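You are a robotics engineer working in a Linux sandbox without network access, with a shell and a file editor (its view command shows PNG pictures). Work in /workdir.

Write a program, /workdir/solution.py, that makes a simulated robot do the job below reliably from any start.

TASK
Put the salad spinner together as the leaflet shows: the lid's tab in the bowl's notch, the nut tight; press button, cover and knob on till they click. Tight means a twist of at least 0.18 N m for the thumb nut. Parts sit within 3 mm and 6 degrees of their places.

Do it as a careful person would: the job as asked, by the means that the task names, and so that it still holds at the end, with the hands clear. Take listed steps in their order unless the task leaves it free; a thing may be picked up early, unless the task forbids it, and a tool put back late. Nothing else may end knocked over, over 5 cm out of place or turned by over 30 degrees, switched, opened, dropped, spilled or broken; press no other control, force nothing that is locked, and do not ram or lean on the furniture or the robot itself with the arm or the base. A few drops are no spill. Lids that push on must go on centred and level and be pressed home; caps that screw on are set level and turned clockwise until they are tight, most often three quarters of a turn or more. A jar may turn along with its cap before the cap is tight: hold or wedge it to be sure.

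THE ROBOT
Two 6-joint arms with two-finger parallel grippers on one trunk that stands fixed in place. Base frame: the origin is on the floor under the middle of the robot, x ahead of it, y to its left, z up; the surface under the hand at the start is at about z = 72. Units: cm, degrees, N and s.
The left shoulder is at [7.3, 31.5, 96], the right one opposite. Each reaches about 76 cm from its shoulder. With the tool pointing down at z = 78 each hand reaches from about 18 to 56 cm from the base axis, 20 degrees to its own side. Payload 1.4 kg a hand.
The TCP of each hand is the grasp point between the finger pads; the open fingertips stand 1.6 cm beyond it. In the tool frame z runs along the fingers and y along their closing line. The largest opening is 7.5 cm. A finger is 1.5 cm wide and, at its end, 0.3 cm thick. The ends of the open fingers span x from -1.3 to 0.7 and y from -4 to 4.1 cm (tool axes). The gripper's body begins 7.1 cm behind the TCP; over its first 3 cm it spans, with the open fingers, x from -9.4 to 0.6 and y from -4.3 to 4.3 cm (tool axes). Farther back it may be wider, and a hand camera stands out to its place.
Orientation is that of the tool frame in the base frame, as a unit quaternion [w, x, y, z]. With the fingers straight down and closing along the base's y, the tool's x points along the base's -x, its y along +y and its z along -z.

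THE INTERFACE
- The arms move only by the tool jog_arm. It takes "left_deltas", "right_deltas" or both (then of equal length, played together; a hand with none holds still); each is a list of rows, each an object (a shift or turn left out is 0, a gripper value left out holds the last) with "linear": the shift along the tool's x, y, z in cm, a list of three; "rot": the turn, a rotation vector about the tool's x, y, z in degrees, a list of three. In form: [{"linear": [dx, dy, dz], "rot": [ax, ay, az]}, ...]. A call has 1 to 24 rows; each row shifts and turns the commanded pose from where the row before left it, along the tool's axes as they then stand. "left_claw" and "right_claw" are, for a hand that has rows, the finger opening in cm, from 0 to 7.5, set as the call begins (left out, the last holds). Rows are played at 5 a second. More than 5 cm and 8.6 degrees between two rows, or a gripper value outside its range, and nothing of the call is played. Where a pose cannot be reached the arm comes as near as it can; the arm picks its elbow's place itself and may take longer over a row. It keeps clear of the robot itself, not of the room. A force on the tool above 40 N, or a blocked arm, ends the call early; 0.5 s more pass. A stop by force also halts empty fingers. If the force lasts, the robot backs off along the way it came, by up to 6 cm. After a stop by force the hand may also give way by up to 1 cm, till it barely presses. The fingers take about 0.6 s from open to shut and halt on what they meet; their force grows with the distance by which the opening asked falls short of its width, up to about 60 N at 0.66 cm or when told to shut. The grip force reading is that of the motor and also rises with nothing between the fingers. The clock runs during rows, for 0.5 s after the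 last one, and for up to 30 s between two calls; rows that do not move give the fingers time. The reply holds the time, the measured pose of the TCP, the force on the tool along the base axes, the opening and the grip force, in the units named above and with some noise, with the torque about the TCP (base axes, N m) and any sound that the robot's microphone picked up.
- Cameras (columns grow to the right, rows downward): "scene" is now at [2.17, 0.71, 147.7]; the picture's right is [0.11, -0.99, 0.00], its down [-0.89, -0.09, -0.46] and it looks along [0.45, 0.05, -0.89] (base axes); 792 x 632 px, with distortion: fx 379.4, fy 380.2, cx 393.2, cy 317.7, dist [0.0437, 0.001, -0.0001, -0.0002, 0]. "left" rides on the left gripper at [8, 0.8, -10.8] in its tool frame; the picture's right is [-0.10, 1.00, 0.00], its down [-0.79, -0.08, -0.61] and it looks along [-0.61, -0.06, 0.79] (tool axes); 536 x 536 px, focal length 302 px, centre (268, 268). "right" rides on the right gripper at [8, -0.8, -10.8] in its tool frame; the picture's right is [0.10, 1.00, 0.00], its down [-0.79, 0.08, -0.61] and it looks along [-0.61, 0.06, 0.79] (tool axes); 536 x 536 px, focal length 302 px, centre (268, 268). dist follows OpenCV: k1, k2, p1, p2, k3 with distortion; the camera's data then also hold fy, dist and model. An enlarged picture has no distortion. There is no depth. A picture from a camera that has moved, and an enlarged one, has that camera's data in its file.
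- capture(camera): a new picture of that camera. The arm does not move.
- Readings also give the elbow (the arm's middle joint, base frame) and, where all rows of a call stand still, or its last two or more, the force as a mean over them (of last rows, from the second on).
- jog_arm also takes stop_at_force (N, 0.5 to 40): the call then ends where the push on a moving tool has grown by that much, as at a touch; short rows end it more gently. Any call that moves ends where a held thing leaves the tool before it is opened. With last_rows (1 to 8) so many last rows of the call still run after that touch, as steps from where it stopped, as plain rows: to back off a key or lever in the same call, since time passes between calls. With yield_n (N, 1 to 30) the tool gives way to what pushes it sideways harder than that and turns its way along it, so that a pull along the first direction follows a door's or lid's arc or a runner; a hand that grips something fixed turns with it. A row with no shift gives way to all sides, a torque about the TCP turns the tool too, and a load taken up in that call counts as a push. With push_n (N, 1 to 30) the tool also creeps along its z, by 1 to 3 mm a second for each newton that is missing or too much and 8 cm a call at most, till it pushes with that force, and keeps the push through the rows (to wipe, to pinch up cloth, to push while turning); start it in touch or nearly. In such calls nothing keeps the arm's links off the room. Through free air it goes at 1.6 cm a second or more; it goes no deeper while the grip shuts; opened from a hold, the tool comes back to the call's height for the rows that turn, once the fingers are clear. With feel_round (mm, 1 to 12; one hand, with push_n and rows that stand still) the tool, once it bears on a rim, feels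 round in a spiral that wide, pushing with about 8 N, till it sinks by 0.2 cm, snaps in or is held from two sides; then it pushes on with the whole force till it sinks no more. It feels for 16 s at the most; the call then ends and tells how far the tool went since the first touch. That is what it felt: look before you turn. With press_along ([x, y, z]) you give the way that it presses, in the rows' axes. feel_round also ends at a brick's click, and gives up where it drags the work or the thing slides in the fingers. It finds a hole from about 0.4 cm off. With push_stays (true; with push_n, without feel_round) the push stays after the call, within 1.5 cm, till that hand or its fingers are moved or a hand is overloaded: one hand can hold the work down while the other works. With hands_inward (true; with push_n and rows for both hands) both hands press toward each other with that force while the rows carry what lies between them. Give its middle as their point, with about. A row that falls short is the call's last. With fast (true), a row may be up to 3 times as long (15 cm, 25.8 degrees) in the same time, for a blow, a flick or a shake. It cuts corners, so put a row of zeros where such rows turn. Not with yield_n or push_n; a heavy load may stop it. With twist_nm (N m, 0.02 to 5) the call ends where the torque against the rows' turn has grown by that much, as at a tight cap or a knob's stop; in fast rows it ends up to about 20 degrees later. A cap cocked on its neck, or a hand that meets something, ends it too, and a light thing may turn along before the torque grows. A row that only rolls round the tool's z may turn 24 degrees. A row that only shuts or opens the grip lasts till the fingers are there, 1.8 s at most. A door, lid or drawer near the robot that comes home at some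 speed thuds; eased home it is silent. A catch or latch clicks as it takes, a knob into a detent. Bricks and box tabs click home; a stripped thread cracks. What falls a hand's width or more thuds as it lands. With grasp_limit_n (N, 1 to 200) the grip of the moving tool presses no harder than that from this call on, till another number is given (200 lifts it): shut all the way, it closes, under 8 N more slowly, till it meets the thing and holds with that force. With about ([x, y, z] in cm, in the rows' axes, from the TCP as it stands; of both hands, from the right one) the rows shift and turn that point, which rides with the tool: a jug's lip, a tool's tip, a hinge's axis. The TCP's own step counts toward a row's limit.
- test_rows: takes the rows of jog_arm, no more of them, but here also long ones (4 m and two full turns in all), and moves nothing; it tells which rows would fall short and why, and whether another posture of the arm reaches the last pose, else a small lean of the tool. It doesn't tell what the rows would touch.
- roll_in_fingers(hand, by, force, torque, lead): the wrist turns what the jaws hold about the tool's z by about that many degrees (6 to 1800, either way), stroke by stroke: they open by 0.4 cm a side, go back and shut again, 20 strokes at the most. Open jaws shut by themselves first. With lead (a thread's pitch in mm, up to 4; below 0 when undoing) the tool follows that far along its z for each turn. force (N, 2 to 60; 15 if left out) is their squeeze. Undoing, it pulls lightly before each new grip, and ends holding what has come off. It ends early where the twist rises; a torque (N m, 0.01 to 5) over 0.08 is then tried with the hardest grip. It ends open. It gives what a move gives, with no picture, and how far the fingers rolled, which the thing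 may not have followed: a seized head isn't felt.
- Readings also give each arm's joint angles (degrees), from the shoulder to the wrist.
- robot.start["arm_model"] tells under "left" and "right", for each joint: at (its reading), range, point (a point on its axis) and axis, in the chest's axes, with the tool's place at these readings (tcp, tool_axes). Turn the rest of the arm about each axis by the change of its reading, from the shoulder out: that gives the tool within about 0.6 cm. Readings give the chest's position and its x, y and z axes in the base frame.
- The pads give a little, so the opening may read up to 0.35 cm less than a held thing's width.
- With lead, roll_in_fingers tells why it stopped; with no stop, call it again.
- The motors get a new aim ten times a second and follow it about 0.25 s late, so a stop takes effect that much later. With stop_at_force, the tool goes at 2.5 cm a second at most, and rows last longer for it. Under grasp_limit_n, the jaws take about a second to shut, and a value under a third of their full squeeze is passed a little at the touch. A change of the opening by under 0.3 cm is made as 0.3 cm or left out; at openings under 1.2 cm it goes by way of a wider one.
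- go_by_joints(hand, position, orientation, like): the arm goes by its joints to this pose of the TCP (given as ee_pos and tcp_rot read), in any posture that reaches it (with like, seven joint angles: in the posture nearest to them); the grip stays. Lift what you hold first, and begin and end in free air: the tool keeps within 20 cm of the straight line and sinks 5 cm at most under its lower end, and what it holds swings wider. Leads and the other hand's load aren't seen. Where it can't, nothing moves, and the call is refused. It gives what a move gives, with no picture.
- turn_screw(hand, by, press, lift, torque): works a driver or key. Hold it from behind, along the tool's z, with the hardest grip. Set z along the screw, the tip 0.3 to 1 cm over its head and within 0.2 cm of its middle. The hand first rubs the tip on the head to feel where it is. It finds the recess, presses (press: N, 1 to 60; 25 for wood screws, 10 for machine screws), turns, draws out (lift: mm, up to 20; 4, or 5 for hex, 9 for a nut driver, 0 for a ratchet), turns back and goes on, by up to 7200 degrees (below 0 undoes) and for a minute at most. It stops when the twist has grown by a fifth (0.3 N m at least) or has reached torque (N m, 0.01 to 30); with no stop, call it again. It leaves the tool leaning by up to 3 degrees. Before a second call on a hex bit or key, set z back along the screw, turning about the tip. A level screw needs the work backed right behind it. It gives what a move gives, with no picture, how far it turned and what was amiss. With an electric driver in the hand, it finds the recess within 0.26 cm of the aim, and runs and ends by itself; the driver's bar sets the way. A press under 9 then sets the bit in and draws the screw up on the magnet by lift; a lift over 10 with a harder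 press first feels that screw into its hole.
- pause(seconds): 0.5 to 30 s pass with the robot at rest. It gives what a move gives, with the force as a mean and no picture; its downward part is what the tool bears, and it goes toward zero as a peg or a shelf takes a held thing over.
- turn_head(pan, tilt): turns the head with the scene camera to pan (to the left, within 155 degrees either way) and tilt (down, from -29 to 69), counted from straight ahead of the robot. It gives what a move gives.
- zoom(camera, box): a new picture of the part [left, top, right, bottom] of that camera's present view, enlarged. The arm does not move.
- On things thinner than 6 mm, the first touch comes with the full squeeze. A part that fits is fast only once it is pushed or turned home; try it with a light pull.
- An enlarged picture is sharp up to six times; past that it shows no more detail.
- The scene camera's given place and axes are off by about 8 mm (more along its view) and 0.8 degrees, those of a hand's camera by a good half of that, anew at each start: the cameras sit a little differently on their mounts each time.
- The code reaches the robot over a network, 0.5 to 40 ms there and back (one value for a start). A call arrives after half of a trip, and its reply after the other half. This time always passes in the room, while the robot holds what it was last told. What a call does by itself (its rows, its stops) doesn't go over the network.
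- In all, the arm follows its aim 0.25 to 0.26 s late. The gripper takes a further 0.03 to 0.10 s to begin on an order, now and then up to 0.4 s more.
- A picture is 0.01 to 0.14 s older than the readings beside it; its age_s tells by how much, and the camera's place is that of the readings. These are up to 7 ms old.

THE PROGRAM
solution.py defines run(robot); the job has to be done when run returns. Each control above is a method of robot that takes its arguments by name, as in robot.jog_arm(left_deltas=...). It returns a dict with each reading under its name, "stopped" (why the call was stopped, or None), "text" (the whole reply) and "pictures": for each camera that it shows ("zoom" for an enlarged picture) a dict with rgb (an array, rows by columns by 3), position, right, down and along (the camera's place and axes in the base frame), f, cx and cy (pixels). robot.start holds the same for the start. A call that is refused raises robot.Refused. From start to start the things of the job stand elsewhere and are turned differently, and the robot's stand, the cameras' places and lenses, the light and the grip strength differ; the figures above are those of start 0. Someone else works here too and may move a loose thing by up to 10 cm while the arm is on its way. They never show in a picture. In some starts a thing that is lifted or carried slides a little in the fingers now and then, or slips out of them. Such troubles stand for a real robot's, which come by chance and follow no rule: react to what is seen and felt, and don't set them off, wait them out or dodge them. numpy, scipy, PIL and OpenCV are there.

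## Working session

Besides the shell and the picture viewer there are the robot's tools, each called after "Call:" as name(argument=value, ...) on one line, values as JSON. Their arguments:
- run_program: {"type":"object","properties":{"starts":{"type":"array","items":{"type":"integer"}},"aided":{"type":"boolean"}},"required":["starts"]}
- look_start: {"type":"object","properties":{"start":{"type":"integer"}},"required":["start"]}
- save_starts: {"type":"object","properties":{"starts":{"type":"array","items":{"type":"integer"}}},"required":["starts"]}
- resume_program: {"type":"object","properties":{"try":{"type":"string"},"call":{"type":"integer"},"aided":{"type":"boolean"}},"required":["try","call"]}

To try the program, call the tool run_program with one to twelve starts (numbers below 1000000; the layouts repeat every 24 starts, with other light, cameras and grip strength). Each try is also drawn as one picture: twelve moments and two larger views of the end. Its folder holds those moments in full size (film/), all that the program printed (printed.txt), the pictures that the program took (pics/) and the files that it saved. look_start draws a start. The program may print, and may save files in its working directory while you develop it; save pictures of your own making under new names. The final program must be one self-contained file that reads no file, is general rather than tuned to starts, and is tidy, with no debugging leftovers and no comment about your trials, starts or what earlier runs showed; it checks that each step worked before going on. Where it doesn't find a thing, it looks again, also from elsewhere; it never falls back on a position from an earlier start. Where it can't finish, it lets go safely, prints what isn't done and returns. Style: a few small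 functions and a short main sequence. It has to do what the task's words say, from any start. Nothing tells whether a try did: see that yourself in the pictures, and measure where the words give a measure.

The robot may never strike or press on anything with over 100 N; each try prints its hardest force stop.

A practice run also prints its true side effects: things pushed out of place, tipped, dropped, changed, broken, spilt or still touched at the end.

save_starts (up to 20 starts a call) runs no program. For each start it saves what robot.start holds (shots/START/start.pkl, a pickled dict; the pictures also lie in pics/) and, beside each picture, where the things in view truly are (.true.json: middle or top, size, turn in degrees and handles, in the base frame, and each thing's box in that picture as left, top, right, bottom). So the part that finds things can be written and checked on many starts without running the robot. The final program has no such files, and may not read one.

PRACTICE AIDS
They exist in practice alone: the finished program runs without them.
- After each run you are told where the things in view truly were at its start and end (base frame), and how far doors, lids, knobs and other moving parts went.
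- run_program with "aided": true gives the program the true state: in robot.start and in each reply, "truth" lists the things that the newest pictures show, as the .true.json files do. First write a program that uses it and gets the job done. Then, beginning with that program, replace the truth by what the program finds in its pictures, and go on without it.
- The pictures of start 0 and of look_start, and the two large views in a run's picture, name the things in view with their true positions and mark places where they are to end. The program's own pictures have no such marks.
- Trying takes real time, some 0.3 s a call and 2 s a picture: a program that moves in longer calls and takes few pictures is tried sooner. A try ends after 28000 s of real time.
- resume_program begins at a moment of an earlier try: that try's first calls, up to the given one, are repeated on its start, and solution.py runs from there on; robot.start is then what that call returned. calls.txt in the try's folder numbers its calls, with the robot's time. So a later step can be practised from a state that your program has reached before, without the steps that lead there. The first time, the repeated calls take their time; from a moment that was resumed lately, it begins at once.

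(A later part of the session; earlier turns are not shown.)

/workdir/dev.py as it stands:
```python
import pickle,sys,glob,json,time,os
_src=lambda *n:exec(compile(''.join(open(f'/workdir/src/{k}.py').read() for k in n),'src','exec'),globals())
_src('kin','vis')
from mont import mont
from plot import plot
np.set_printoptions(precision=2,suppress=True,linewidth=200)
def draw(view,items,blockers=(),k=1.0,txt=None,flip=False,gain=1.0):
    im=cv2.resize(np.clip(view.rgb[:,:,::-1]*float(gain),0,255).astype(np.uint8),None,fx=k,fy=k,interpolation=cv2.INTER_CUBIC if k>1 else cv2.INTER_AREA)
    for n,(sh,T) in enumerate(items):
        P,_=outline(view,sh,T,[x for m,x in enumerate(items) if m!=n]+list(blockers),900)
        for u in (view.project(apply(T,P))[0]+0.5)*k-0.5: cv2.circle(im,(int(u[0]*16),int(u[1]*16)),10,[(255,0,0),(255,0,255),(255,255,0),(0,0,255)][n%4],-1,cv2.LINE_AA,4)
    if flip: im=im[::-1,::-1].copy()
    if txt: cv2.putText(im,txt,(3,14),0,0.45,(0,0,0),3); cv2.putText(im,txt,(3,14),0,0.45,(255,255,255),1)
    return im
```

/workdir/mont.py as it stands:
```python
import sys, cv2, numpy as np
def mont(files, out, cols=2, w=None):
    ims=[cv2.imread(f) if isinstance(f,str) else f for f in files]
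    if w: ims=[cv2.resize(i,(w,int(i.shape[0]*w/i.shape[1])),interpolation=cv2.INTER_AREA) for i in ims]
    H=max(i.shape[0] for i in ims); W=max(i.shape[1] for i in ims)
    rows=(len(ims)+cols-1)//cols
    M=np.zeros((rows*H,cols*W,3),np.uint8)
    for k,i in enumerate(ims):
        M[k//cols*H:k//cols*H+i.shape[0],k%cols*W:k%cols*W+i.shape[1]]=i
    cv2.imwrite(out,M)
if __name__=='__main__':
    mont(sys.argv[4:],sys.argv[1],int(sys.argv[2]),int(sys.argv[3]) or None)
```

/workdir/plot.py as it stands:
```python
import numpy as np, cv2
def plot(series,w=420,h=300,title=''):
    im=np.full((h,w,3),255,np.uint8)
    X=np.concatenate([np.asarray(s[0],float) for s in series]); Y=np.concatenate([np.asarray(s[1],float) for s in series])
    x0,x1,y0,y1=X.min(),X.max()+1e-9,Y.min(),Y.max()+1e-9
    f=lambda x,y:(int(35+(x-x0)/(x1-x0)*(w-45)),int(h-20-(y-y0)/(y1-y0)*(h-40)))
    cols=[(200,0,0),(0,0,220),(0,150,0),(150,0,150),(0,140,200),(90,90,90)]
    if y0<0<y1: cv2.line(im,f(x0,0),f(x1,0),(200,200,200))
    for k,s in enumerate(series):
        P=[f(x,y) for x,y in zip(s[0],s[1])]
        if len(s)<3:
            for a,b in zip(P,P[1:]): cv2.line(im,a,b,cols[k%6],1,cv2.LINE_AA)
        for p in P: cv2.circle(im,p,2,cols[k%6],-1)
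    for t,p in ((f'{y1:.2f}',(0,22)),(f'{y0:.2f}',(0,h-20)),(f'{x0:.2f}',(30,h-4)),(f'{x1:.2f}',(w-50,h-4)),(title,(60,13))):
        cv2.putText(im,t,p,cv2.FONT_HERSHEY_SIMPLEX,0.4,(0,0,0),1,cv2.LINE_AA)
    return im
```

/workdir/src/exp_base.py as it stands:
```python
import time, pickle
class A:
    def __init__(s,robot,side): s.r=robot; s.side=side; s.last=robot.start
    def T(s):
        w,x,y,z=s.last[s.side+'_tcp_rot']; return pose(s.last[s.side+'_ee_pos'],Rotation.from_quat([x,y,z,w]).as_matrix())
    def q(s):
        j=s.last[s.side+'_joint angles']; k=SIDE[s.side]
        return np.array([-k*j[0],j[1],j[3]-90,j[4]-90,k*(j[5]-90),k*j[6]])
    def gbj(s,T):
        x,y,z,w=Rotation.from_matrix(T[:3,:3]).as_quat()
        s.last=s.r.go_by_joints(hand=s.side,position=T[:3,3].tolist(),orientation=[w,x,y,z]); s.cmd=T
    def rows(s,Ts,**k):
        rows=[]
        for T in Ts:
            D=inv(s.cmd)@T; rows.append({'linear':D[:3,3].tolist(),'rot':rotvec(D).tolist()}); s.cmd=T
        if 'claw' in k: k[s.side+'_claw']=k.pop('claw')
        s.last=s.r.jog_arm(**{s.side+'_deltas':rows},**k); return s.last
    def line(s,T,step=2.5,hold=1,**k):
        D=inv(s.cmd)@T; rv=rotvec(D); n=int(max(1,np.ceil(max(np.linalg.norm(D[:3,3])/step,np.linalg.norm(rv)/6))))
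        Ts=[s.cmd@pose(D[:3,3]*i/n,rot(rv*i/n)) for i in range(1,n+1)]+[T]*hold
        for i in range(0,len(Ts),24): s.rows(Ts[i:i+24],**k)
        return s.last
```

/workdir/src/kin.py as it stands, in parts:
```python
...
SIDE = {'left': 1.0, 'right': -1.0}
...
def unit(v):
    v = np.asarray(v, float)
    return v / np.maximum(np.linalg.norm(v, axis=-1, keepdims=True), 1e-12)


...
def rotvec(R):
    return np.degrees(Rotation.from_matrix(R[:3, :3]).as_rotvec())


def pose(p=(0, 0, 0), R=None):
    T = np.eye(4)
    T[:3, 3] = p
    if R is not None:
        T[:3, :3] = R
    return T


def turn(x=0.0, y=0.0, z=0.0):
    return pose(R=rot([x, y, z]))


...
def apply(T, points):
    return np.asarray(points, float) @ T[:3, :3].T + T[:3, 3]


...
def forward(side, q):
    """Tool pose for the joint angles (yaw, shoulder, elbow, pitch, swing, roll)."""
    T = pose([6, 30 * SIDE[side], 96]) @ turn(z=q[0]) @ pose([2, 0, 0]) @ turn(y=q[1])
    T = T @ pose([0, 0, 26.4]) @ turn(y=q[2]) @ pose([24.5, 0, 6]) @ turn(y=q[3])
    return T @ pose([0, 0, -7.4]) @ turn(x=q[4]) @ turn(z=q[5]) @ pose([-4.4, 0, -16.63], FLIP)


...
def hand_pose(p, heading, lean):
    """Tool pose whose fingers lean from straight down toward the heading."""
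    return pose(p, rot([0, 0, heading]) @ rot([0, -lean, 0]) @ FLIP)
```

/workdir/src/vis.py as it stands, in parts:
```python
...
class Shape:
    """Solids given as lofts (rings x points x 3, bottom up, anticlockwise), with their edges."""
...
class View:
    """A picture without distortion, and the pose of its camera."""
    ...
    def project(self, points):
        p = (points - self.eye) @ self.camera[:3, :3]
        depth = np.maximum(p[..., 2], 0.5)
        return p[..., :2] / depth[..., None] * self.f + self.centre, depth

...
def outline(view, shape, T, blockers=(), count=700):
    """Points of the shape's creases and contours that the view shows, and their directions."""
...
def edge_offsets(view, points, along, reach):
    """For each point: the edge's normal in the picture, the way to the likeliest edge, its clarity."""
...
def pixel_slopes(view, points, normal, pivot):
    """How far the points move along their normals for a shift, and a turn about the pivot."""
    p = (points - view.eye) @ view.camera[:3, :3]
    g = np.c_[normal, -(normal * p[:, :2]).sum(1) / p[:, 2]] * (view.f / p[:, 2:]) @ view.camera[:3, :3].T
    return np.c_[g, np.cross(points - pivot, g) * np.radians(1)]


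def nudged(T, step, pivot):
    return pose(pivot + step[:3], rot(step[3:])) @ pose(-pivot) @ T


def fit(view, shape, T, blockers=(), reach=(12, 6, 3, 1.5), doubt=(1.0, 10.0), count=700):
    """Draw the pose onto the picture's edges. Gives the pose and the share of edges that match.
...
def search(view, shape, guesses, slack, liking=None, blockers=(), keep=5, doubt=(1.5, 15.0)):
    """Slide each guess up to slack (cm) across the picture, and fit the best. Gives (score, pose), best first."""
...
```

View /workdir/v/a.png

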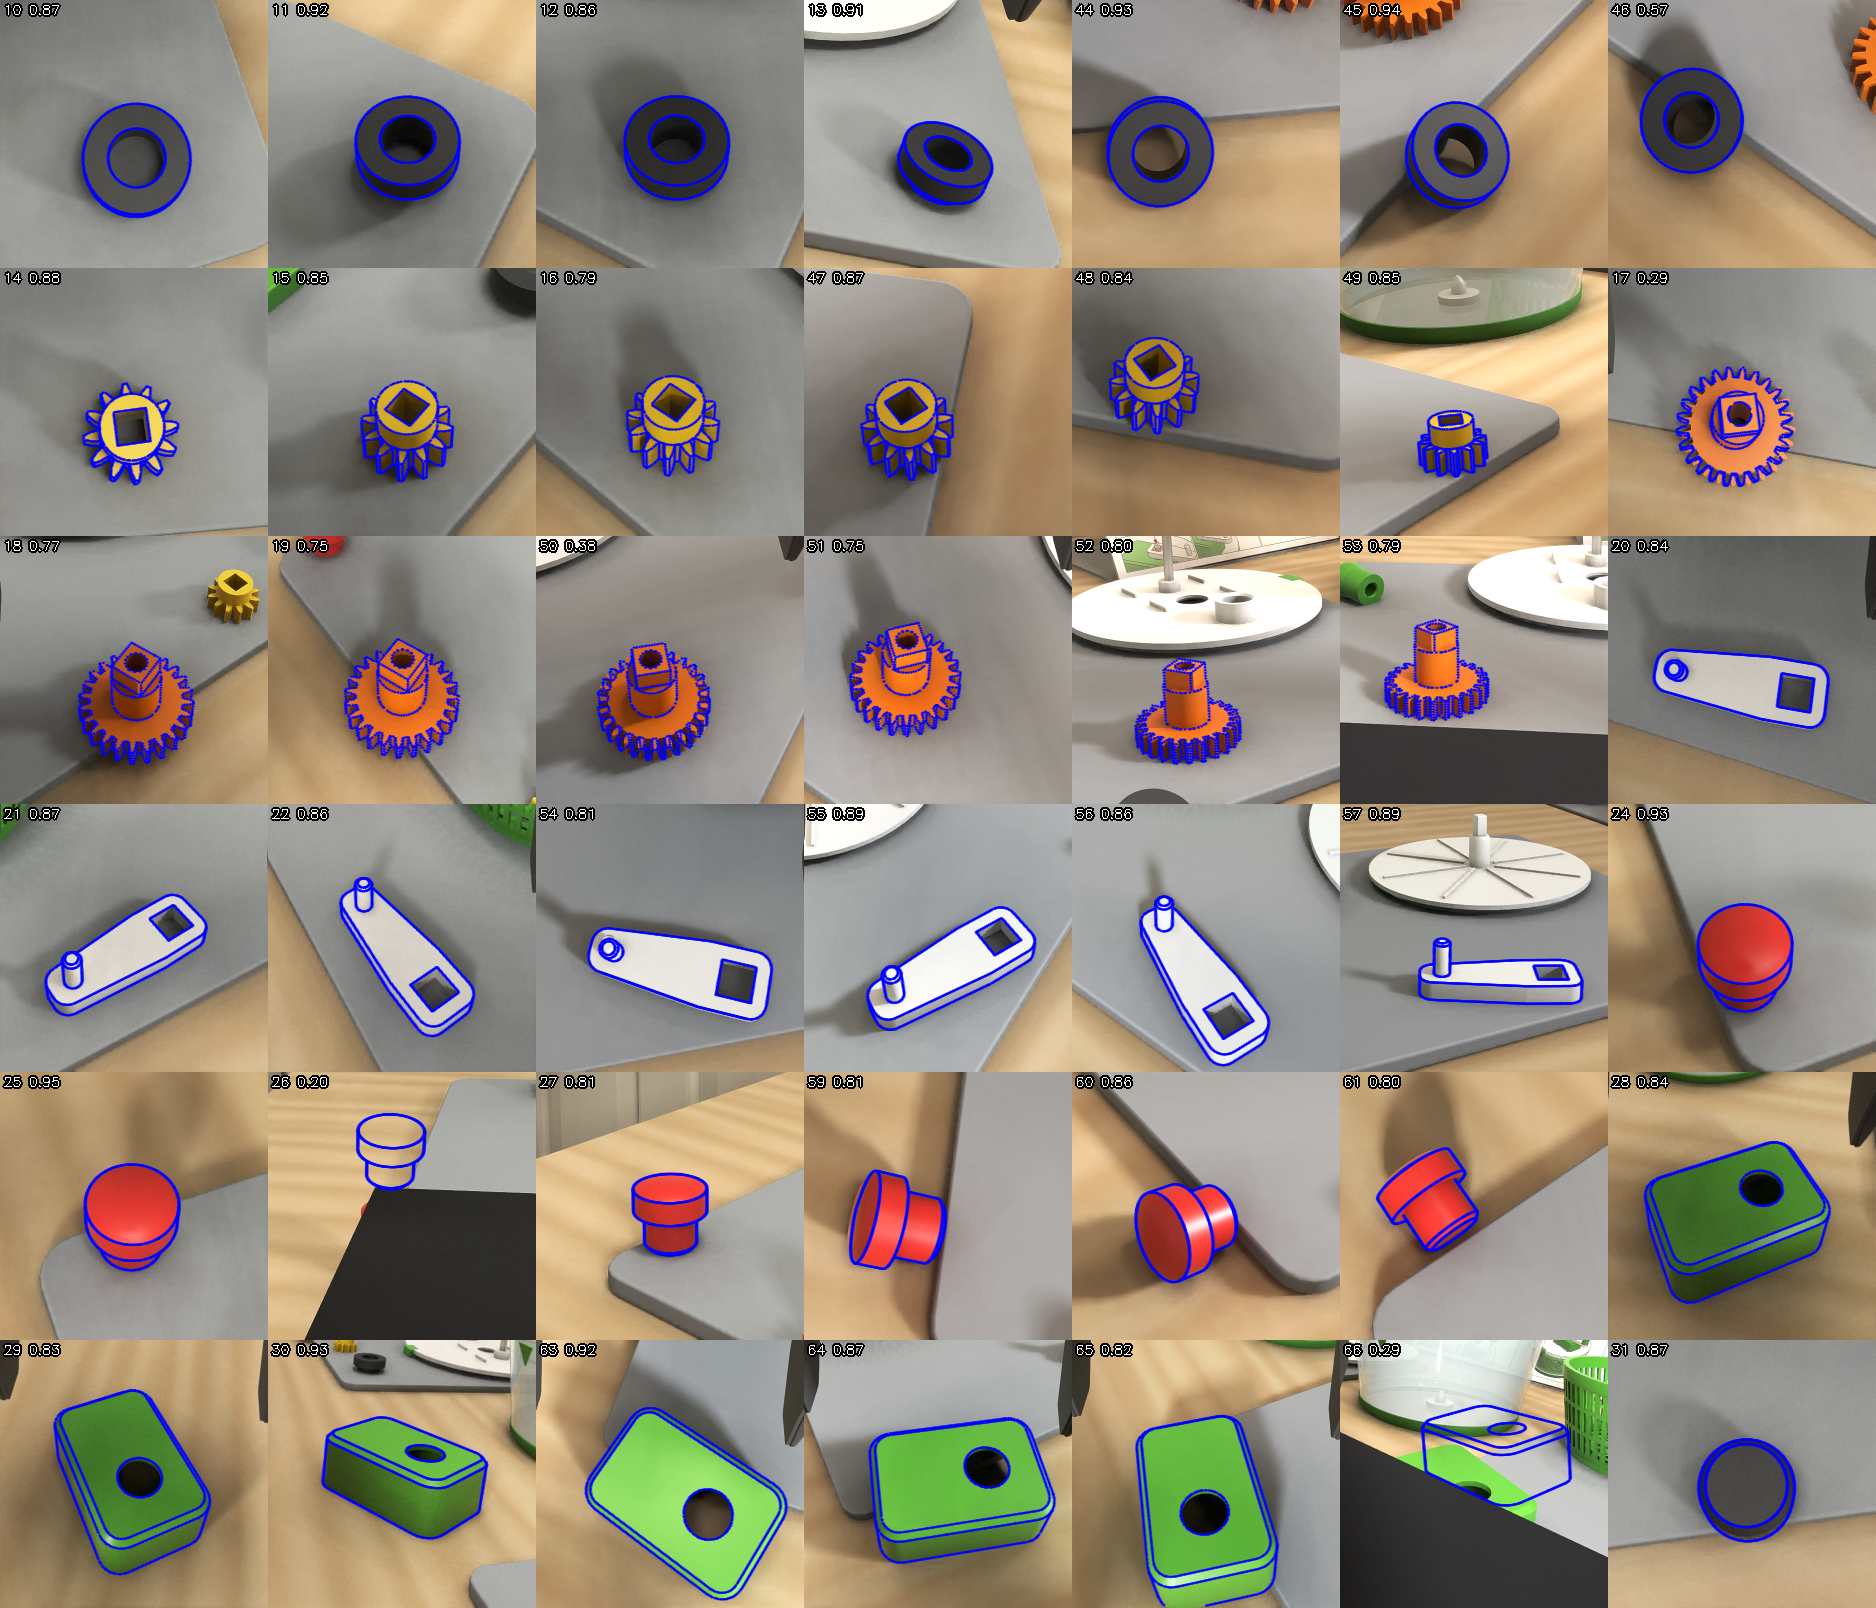

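View /workdir/v/b.png

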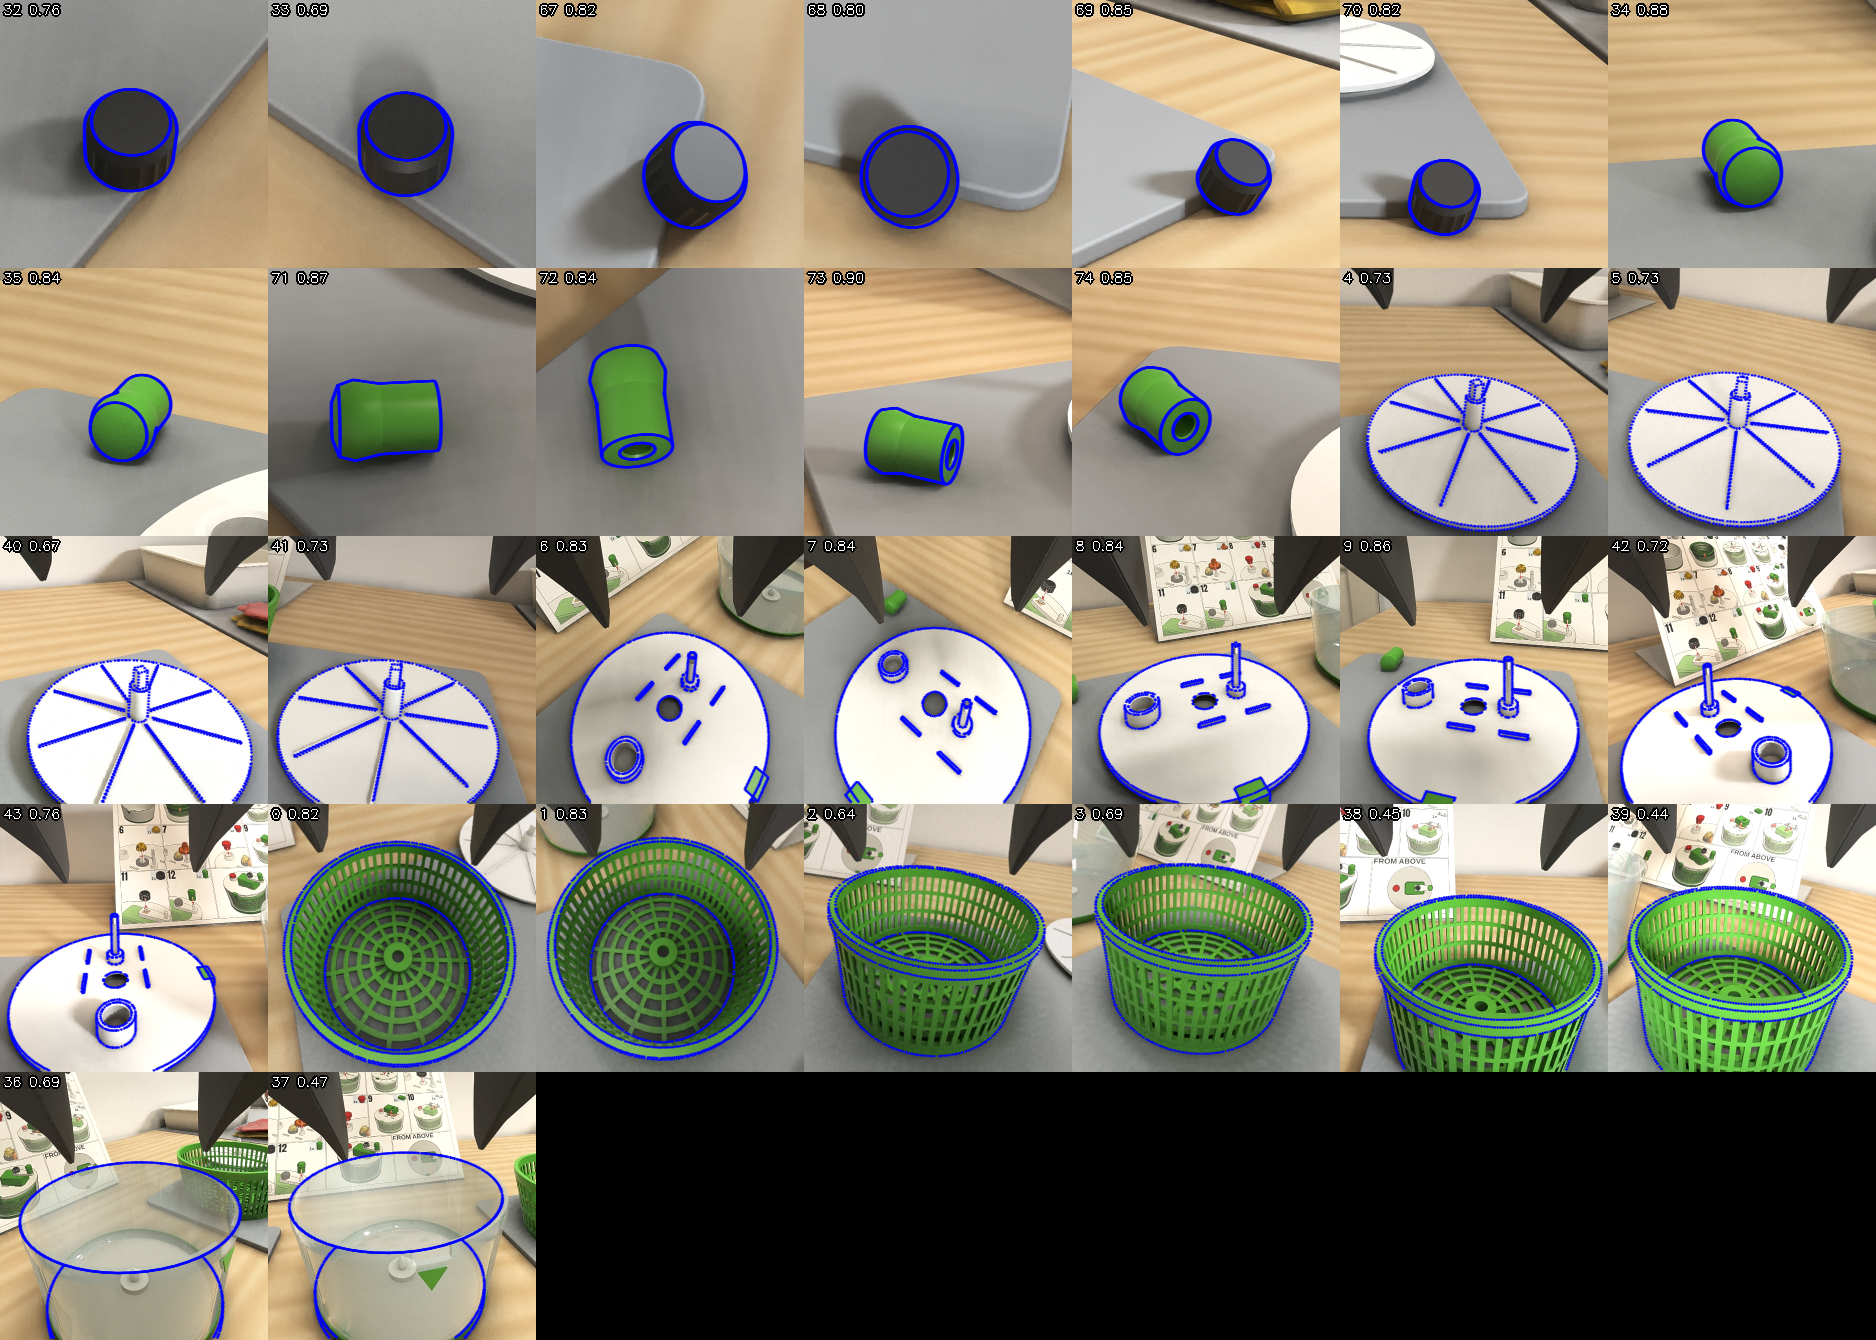

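```bash
cd /workdir
cat > src/exp3.py <<'EOF'
def run(robot):
    arms={s:A(robot,s) for s in SIDE}; log=[]
    for s,a in arms.items(): a.gbj(forward(s,[50*SIDE[s],0,0,-10,0,0]))
    a=arms['left']
    a.gbj(hand_pose([40,30,100],0,20))
    for w in (7.5,5,2.5,0):
        a.rows([a.cmd]*5,claw=w); print(w,a.last['left_grip_width'])
        log.append(dict(tag=f'own{w}',w=a.last['left_grip_width'],T=a.T(),pic=robot.capture(camera='left')['pictures']['left']))
        log.append(dict(tag=f'ownz{w}',w=a.last['left_grip_width'],T=a.T(),pic=robot.zoom(camera='left',box=[165,170,365,370])['pictures']['zoom']))
    a.rows([a.cmd]*5,claw=3)
    robot.turn_head(pan=0,tilt=45)
    for roll in (0,90,-90):
        T=hand_pose([45,0,108],-37,55)@turn(z=roll)
        try: a.gbj(T)
        except robot.Refused as e: print(e); continue
        a.rows([T]*2); c=robot.capture(camera='scene')['pictures']['scene']; v=View(c); u=v.project(apply(a.T(),[-2,0,-6]))[0]
        log.append(dict(tag=f'side{roll}',w=a.last['left_grip_width'],T=a.T(),pic=robot.zoom(camera='scene',box=[int(x) for x in (u[0]-100,u[1]-80,u[0]+100,u[1]+80)])['pictures']['zoom']))
    pickle.dump(log,open('log.pkl','wb'))
EOF
cat src/kin.py src/vis.py src/exp_base.py src/exp3.py > solution.py
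```

```text
(no output)
```

Call:
run_program(starts=[10])

```text
start 10: the program ran to its end; ended at 21 s after 29 calls; force stops 0; side effects: none; picture: runs/007_start10/film.png
truly, at the start (base frame, cm): spinner basket middle [55.0, -22.9, 76.5], turned -91.0 degrees; drive plate middle [62.7, -43.9, 75.2], turned 155.0 degrees; spinner lid middle [55.8, 19.9, 76.0], turned -89.0 degrees; bearing bush middle [36.0, 12.1, 73.1], turned 132.0 degrees; small gear middle [42.8, 18.6, 73.6], turned 121.0 degrees; large gear middle [39.7, 30.0, 74.6], turned -91.0 degrees; crank arm middle [39.2, -22.8, 74.1], turned 142.0 degrees; brake button middle [42.8, 46.0, 73.2], turned 43.0 degrees; gear cover middle [35.4, -11.5, 74.0], turned 4.0 degrees; thumb nut middle [36.2, -38.8, 73.5], turned -36.0 degrees; crank knob middle [61.7, 33.6, 74.0], turned 73.0 degrees; right drying board middle [50.4, -32.9, 72.4], turned -91.0 degrees; left drying board middle [51.5, 24.9, 72.4], turned -89.0 degrees
truly, at the end (base frame, cm): spinner basket middle [55.0, -22.9, 76.5], turned -91.0 degrees; drive plate middle [62.7, -43.9, 75.2], turned 155.0 degrees; spinner lid middle [55.8, 19.9, 76.0], turned -89.0 degrees; bearing bush middle [36.0, 12.1, 73.1], turned 132.0 degrees; small gear middle [42.8, 18.6, 73.6], turned 121.0 degrees; large gear middle [39.7, 30.0, 74.6], turned -91.0 degrees; crank arm middle [39.2, -22.8, 74.1], turned 142.0 degrees; brake button middle [42.8, 46.0, 73.2], turned 43.0 degrees; gear cover middle [35.4, -11.5, 74.0], turned 4.0 degrees; thumb nut middle [36.2, -38.8, 73.5], turned -36.0 degrees; crank knob middle [61.7, 33.6, 74.0], turned 73.0 degrees; spinner bowl middle [55.0, -2.0, 76.9], turned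 -90.0 degrees; left drying board middle [51.5, 24.9, 72.4], turned -89.0 degrees; right drying board middle [50.4, -32.9, 72.4], turned -91.0 degrees
7.5 7.49
5 4.99
2.5 2.5
0 0.0
```

```bash
cd /workdir; python3 - <<'EOF'
from dev import *
L=pickle.load(open(sorted(glob.glob('runs/*start10/log.pkl'))[-1],'rb'))
print([l['tag'] for l in L])
mont([l['pic']['rgb'][:,:,::-1] for l in L if l['tag'].startswith('side')],'v/a.png',3,640)
g=lambda x:(255*(x/255.)**0.55).astype(np.uint8)
mont([g(L[i]['pic']['rgb'][:,:,::-1]) for i in (0,4,6,1,5,7)],'v/b.png',3)
EOF
```

```text
['own7.5', 'ownz7.5', 'own5', 'ownz5', 'own2.5', 'ownz2.5', 'own0', 'ownz0', 'side0', 'side90', 'side-90']
```

View /workdir/v/a.png

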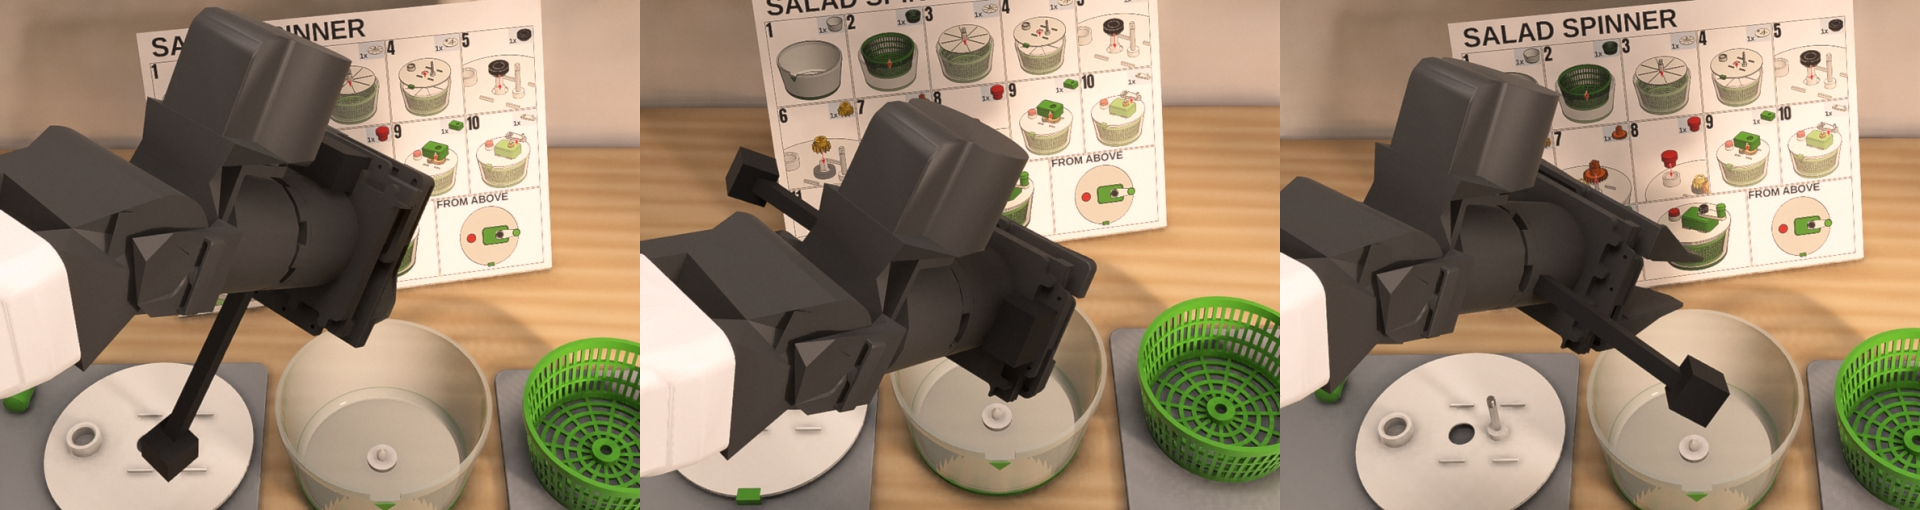

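View /workdir/v/b.png

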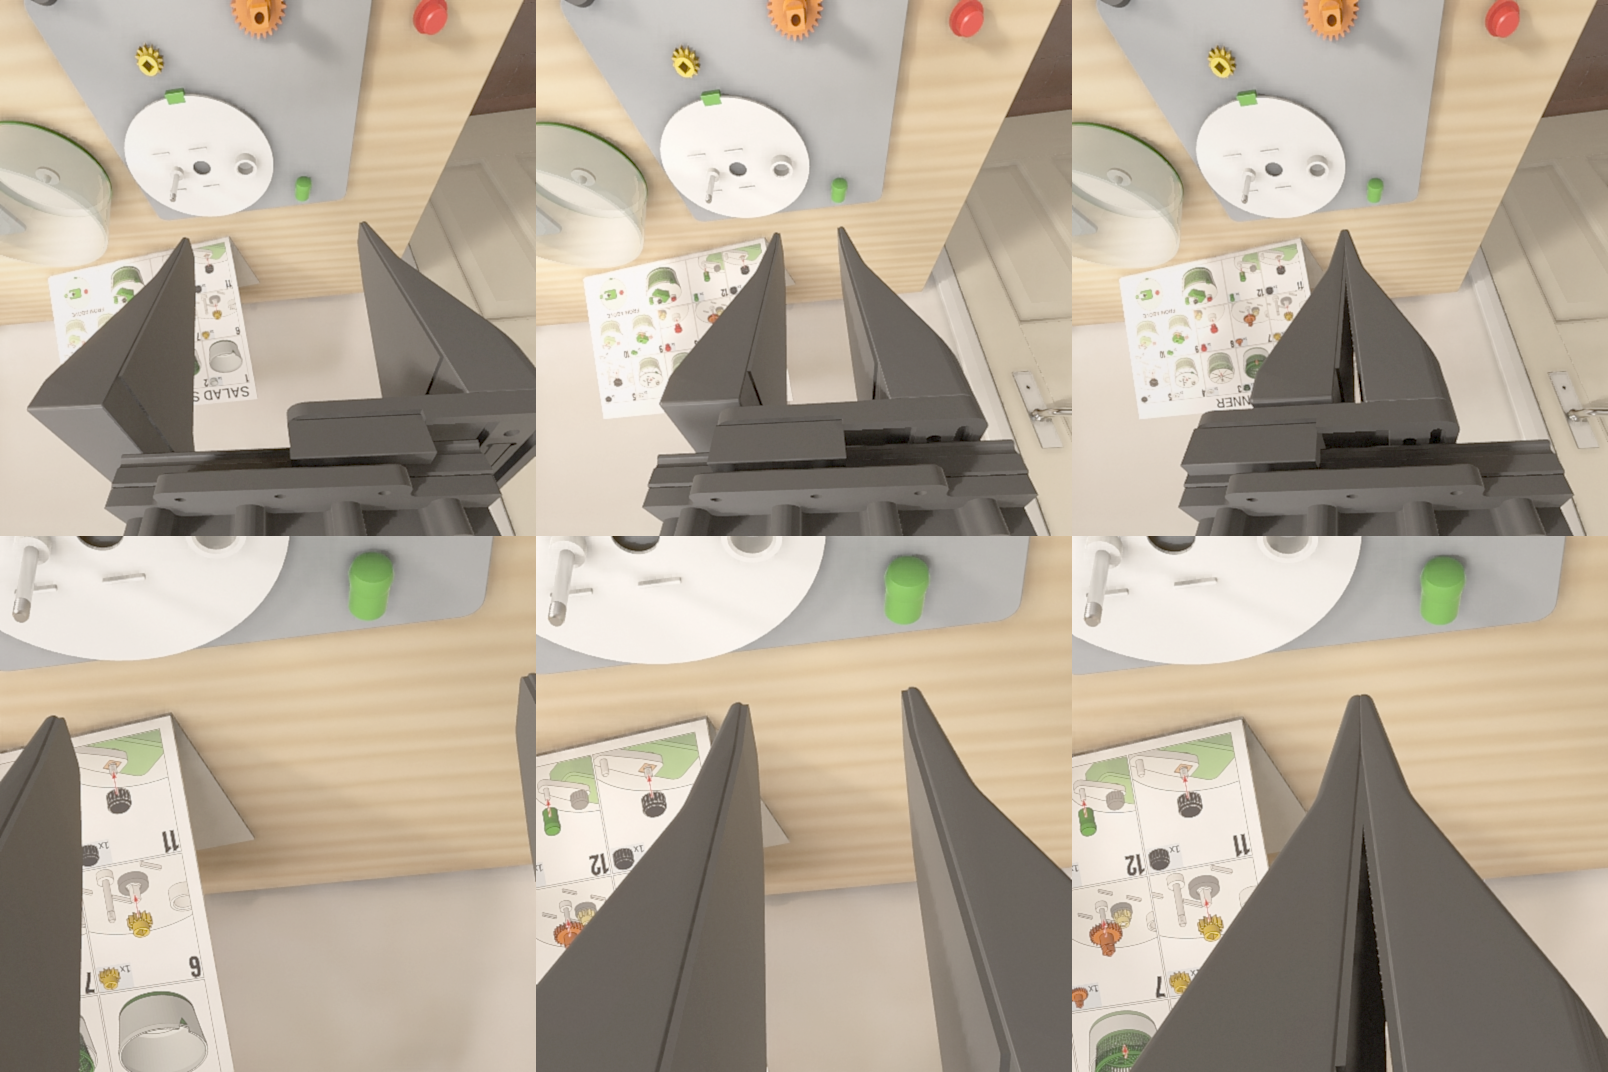

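```bash
cd /workdir; cat > src/exp3.py <<'EOF'
def run(robot):
    arms={s:A(robot,s) for s in SIDE}; log=[]
    for s,a in arms.items(): a.gbj(forward(s,[50*SIDE[s],0,0,-10,0,0]))
    a=arms['left']; b=arms['right']
    b.gbj(hand_pose([38,-12,101],65,35)); b.rows([b.cmd]*2)
    for h,lean in ((-25,0),(-25+70,0),(-25-70,0),(-25,25)):
        try: a.gbj(hand_pose([44,3,92],h,lean))
        except robot.Refused as e: print(e); continue
        a.rows([a.cmd]*5,claw=4)
        c=robot.capture(camera='right')['pictures']['right']; v=View(c); u=v.project(apply(a.T(),[-2,0,-3]))[0]
        log.append(dict(tag=f'side{h}',w=a.last['left_grip_width'],T=a.T(),pic=robot.zoom(camera='right',box=[int(x) for x in np.clip((u[0]-100,u[1]-100,u[0]+100,u[1]+100),0,536)])['pictures']['zoom']))
    pickle.dump(log,open('log.pkl','wb'))
EOF
cat src/kin.py src/vis.py src/exp_base.py src/exp3.py > solution.py
```

```text
(no output)
```

Call:
run_program(starts=[10])

```text
start 10: the program ran to its end; ended at 14 s after 17 calls; force stops 0; side effects: none; picture: runs/008_start10/film.png
truly, at the start (base frame, cm): spinner basket middle [55.0, -22.9, 76.5], turned -91.0 degrees; drive plate middle [62.7, -43.9, 75.2], turned 155.0 degrees; spinner lid middle [55.8, 19.9, 76.0], turned -89.0 degrees; bearing bush middle [36.0, 12.1, 73.1], turned 132.0 degrees; small gear middle [42.8, 18.6, 73.6], turned 121.0 degrees; large gear middle [39.7, 30.0, 74.6], turned -91.0 degrees; crank arm middle [39.2, -22.8, 74.1], turned 142.0 degrees; brake button middle [42.8, 46.0, 73.2], turned 43.0 degrees; gear cover middle [35.4, -11.5, 74.0], turned 4.0 degrees; thumb nut middle [36.2, -38.8, 73.5], turned -36.0 degrees; crank knob middle [61.7, 33.6, 74.0], turned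 73.0 degrees; right drying board middle [50.4, -32.9, 72.4], turned -91.0 degrees; left drying board middle [51.5, 24.9, 72.4], turned -89.0 degrees
truly, at the end (base frame, cm): spinner basket middle [55.0, -22.9, 76.5], turned -91.0 degrees; drive plate middle [62.7, -43.9, 75.2], turned 155.0 degrees; spinner lid middle [55.8, 19.9, 76.0], turned -89.0 degrees; bearing bush middle [36.0, 12.1, 73.1], turned 132.0 degrees; small gear middle [42.8, 18.6, 73.6], turned 121.0 degrees; large gear middle [39.7, 30.0, 74.6], turned -91.0 degrees; crank arm middle [39.2, -22.8, 74.1], turned 142.0 degrees; brake button middle [42.8, 46.0, 73.2], turned 43.0 degrees; gear cover middle [35.4, -11.5, 74.0], turned 4.0 degrees; thumb nut middle [36.2, -38.8, 73.5], turned -36.0 degrees; crank knob middle [61.7, 33.6, 74.0], turned 73.0 degrees; spinner bowl middle [55.0, -2.0, 76.9], turned -90.0 degrees; left drying board middle [51.5, 24.9, 72.4], turned -89.0 degrees; right drying board middle [50.4, -32.9, 72.4], turned -91.0 degrees; salad spinner leaflet middle [86.2, 0.7, 85.3], turned -80.0 degrees
it found no way there; nothing moved
```

```bash
cd /workdir; python3 - <<'EOF'
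from dev import *
L=pickle.load(open(sorted(glob.glob('runs/*start10/log.pkl'))[-1],'rb'))
print([l['tag'] for l in L])
g=lambda x:(255*(x/255.)**0.55).astype(np.uint8)
ims=[]
for l in L:
    im=g(l['pic']['rgb'][:,:,::-1]).copy(); v=View(l['pic'])
    ims.append(im[::-1,::-1])
mont(ims,'v/a.png',2)
EOF
```

```text
['side45', 'side-95', 'side-25']
```

View /workdir/v/a.png

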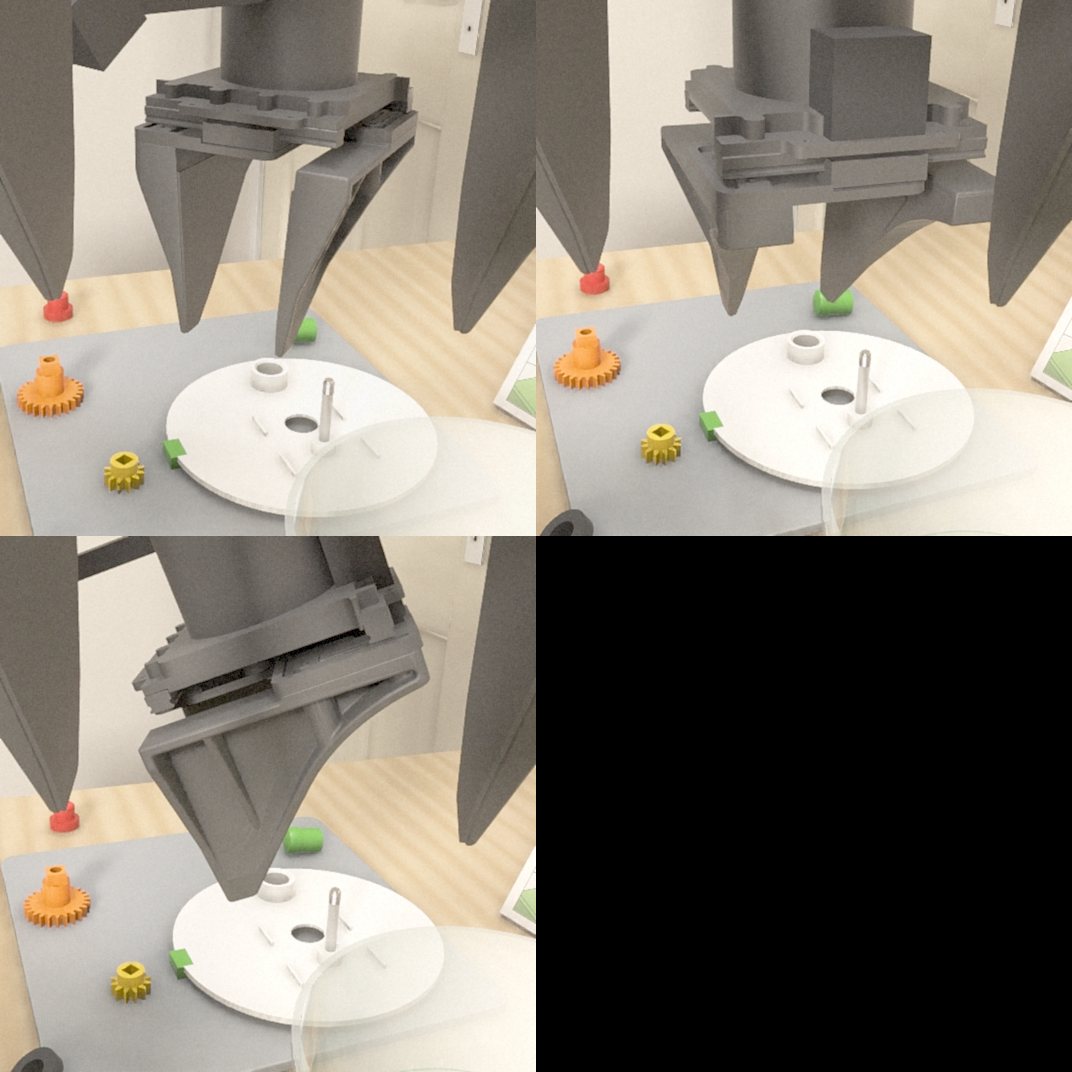

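```bash
cd /workdir; cat > calib_f.py <<'EOF'
from dev import *
import dev
class N:
    def __init__(s,d): s.__dict__.update(d)
def camT(side):
    k=SIDE[side]; return pose([7.98,0.785*k,-10.8],Rotation.from_matrix(np.array([[-0.0975*k,0.9952,0],[-0.7871,-0.0772*k,-0.612],[-0.609,-0.0596*k,0.7909]]).T).as_matrix())
def fing(d,w):
    p=N(d)
    F=np.array([[[p.xb0,p.i0,p.zb0],[p.xa0,p.i0,p.za0],[p.xa0,p.ta0,p.za0],[p.xb0,p.tb0,p.zb0]],
       [[p.xb1,p.i1,p.zb1],[p.xa1,p.i1,p.za1],[p.xa1,p.ta1,p.za1],[p.xb1,p.tb1,p.zb1]],
       [[p.xb2,0,p.zb2],[p.xa2,0,p.za2],[p.xa2,p.t2,p.za2],[p.xb2,p.t2,p.zb2]]])+[0,w/2,0]
    s=Shape(F,F[:,::-1]*[1,-1,1])
    e=s.ends; lvl=lambda z:np.isclose(e[:,:,2],z)
    base=(lvl(p.za0)|lvl(p.zb0)).all(1); s.normals[base]=0; s.sharp[base]=False
    return s
d=dict(xa0=0.6,za0=-3.5,xb0=-4.2,zb0=-3.0,i0=0.1,ta0=1.4,tb0=1.4,xa1=0.6,za1=0.0,xb1=-1.2,zb1=0.3,i1=0.02,ta1=0.5,tb1=0.5,xa2=0.55,za2=1.6,xb2=-0.2,zb2=1.35,t2=0.15)
fixed=['za0','zb0','zb1']
obs=[]
for s in range(0,32,2):
    st=pickle.load(open(f'shots/{s}/start.pkl','rb'))
    for side in SIDE: obs.append(dict(view=View(st['pictures'][side],camT(side)),w=7.5,T=np.eye(4),g=len(obs),own=1))
g=len(obs)
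for l in pickle.load(open('runs/007_start10/log.pkl','rb')):
    if l['tag'].startswith('own'): obs.append(dict(view=View(l['pic'],camT('left')),w=l['w'],T=np.eye(4),g=g,own=1))
for l in pickle.load(open('runs/008_start10/log.pkl','rb')):
    g+=1; obs.append(dict(view=View(l['pic']),w=l['w'],T=l['T'],g=g,own=0))
for o in obs:
    sh=fing(d,o['w']); v=o['view']; ax=unit(apply(o['T'],[0,0,0])-v.eye)
    o['s'],o['T']=search(v,sh,[pose(ax*k)@o['T'] for k in ((-0.5,0,0.5) if o['own'] else (-1,0,1))],1.0 if o['own'] else 3,doubt=(0.5,0.3) if o['own'] else (1,4))[0]
for o in obs[33:40]: o['T']=obs[32]['T']
keys=[k for k in d if k not in fixed]; n=len(keys); NG=g+1
for span in (8,6,4,3,3,2,2,1.5,1.5):
    rows=[]
    for o in obs:
        sh=fing(d,o['w']); dsh=np.array([(fing({**d,k:d[k]+1e-3},o['w']).ends-sh.ends)/1e-3 for k in keys])
        v,T=o['view'],o['T']; P,al=outline(v,sh,T,(),500)
        a=sh.ends[:,0]; b=sh.ends[:,1]-a; bb=(b*b).sum(1)+1e-12
        t=np.clip((P@b.T-(a*b).sum(1))/bb,0,1); dist=(P*P).sum(1)[:,None]-2*P@a.T+(a*a).sum(1)-2*t*(P@b.T-(a*b).sum(1))+t*t*bb
        e=dist.argmin(1); t=t[np.arange(len(P)),e][None,:,None]
        dP=(dsh[:,e,0]*(1-t)+dsh[:,e,1]*t)@T[:3,:3].T; sp=span*(2 if v.f>500 else 1)
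        W=apply(T,P); nr,way,cl=edge_offsets(v,W,al@T[:3,:3].T,sp); S=pixel_slopes(v,W,nr,T[:3,3])
        J=np.zeros((len(P),n+6*NG)); J[:,:n]=(dP*S[None,:,:3]).sum(2).T; J[:,n+6*o['g']:n+6*o['g']+6]=S; rows.append((J/sp,way/sp,cl*(1 if o['g']<32 else 4))); o['s']=np.mean(cl*np.exp(-.5*(way/sp/.6)**2))
    J,way,cl=[np.concatenate(x) for x in zip(*rows)]; x=np.zeros(J.shape[1]); pr=np.r_[np.full(n,1/0.3**2),np.zeros(6*NG)]; cur=np.zeros(len(pr))
    for o in obs:
        sl=slice(n+6*o['g'],n+6*o['g']+6); pr[sl]=[40]*3+[40]*3 if o['own'] else [1,1,1,.05,.05,.05]
        if o['own']: cur[sl]=np.r_[o['T'][:3,3],rotvec(o['T'])]
    for sc in (1,.6,.5):
        w=cl/(1+((way-J@x)/sc)**2)**2; H=J.T@(J*w[:,None])+np.diag(pr); x=np.linalg.solve(H,J.T@(w*way)-pr*cur)
    for k,dx in zip(keys,x): d[k]+=dx
    for o in obs: o['T']=nudged(o['T'],x[n+6*o['g']:n+6*o['g']+6],o['T'][:3,3])
print({k:round(float(v),3) for k,v in d.items()}); E=np.array([np.r_[o['T'][:3,3],rotvec(o['T'])] for o in obs[:32]]); print(E.mean(0),E.std(0)); print(np.array([o['s'] for o in obs]))
mont([draw(o['view'],[(fing(d,o['w']),o['T'])],gain=1.5,k=0.7) for o in [obs[0],obs[5]]+obs[33:40:2]+obs[-3:]],'v/a.png',3)
EOF
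time python3 calib_f.py
```

```text
{'xa0': 0.816, 'za0': -3.5, 'xb0': -4.5, 'zb0': -3.0, 'i0': 0.181, 'ta0': 1.43, 'tb0': 1.064, 'xa1': 0.794, 'za1': -1.447, 'xb1': -1.594, 'zb1': 0.3, 'i1': 0.004, 'ta1': 0.609, 'tb1': 0.347, 'xa2': 0.571, 'za2': 1.442, 'xb2': -0.483, 'zb2': 1.433, 't2': 0.286}
[-0.02  0.05 -0.05 -0.02 -0.   -0.  ] [0.42 0.27 0.47 0.18 0.06 0.12]
[0.82 0.87 0.89 0.84 0.88 0.87 0.9  0.85 0.87 0.87 0.88 0.86 0.9  0.89 0.85 0.87 0.89 0.88 0.85 0.85 0.84 0.89 0.88 0.87 0.81 0.89 0.86 0.88 0.86 0.86 0.86 0.85 0.84 0.82 0.86 0.83 0.76 0.79 0.61
 0.55 0.85 0.66 0.84]
real	0m15.006s
user	0m16.830s
sys	0m0.922s
```

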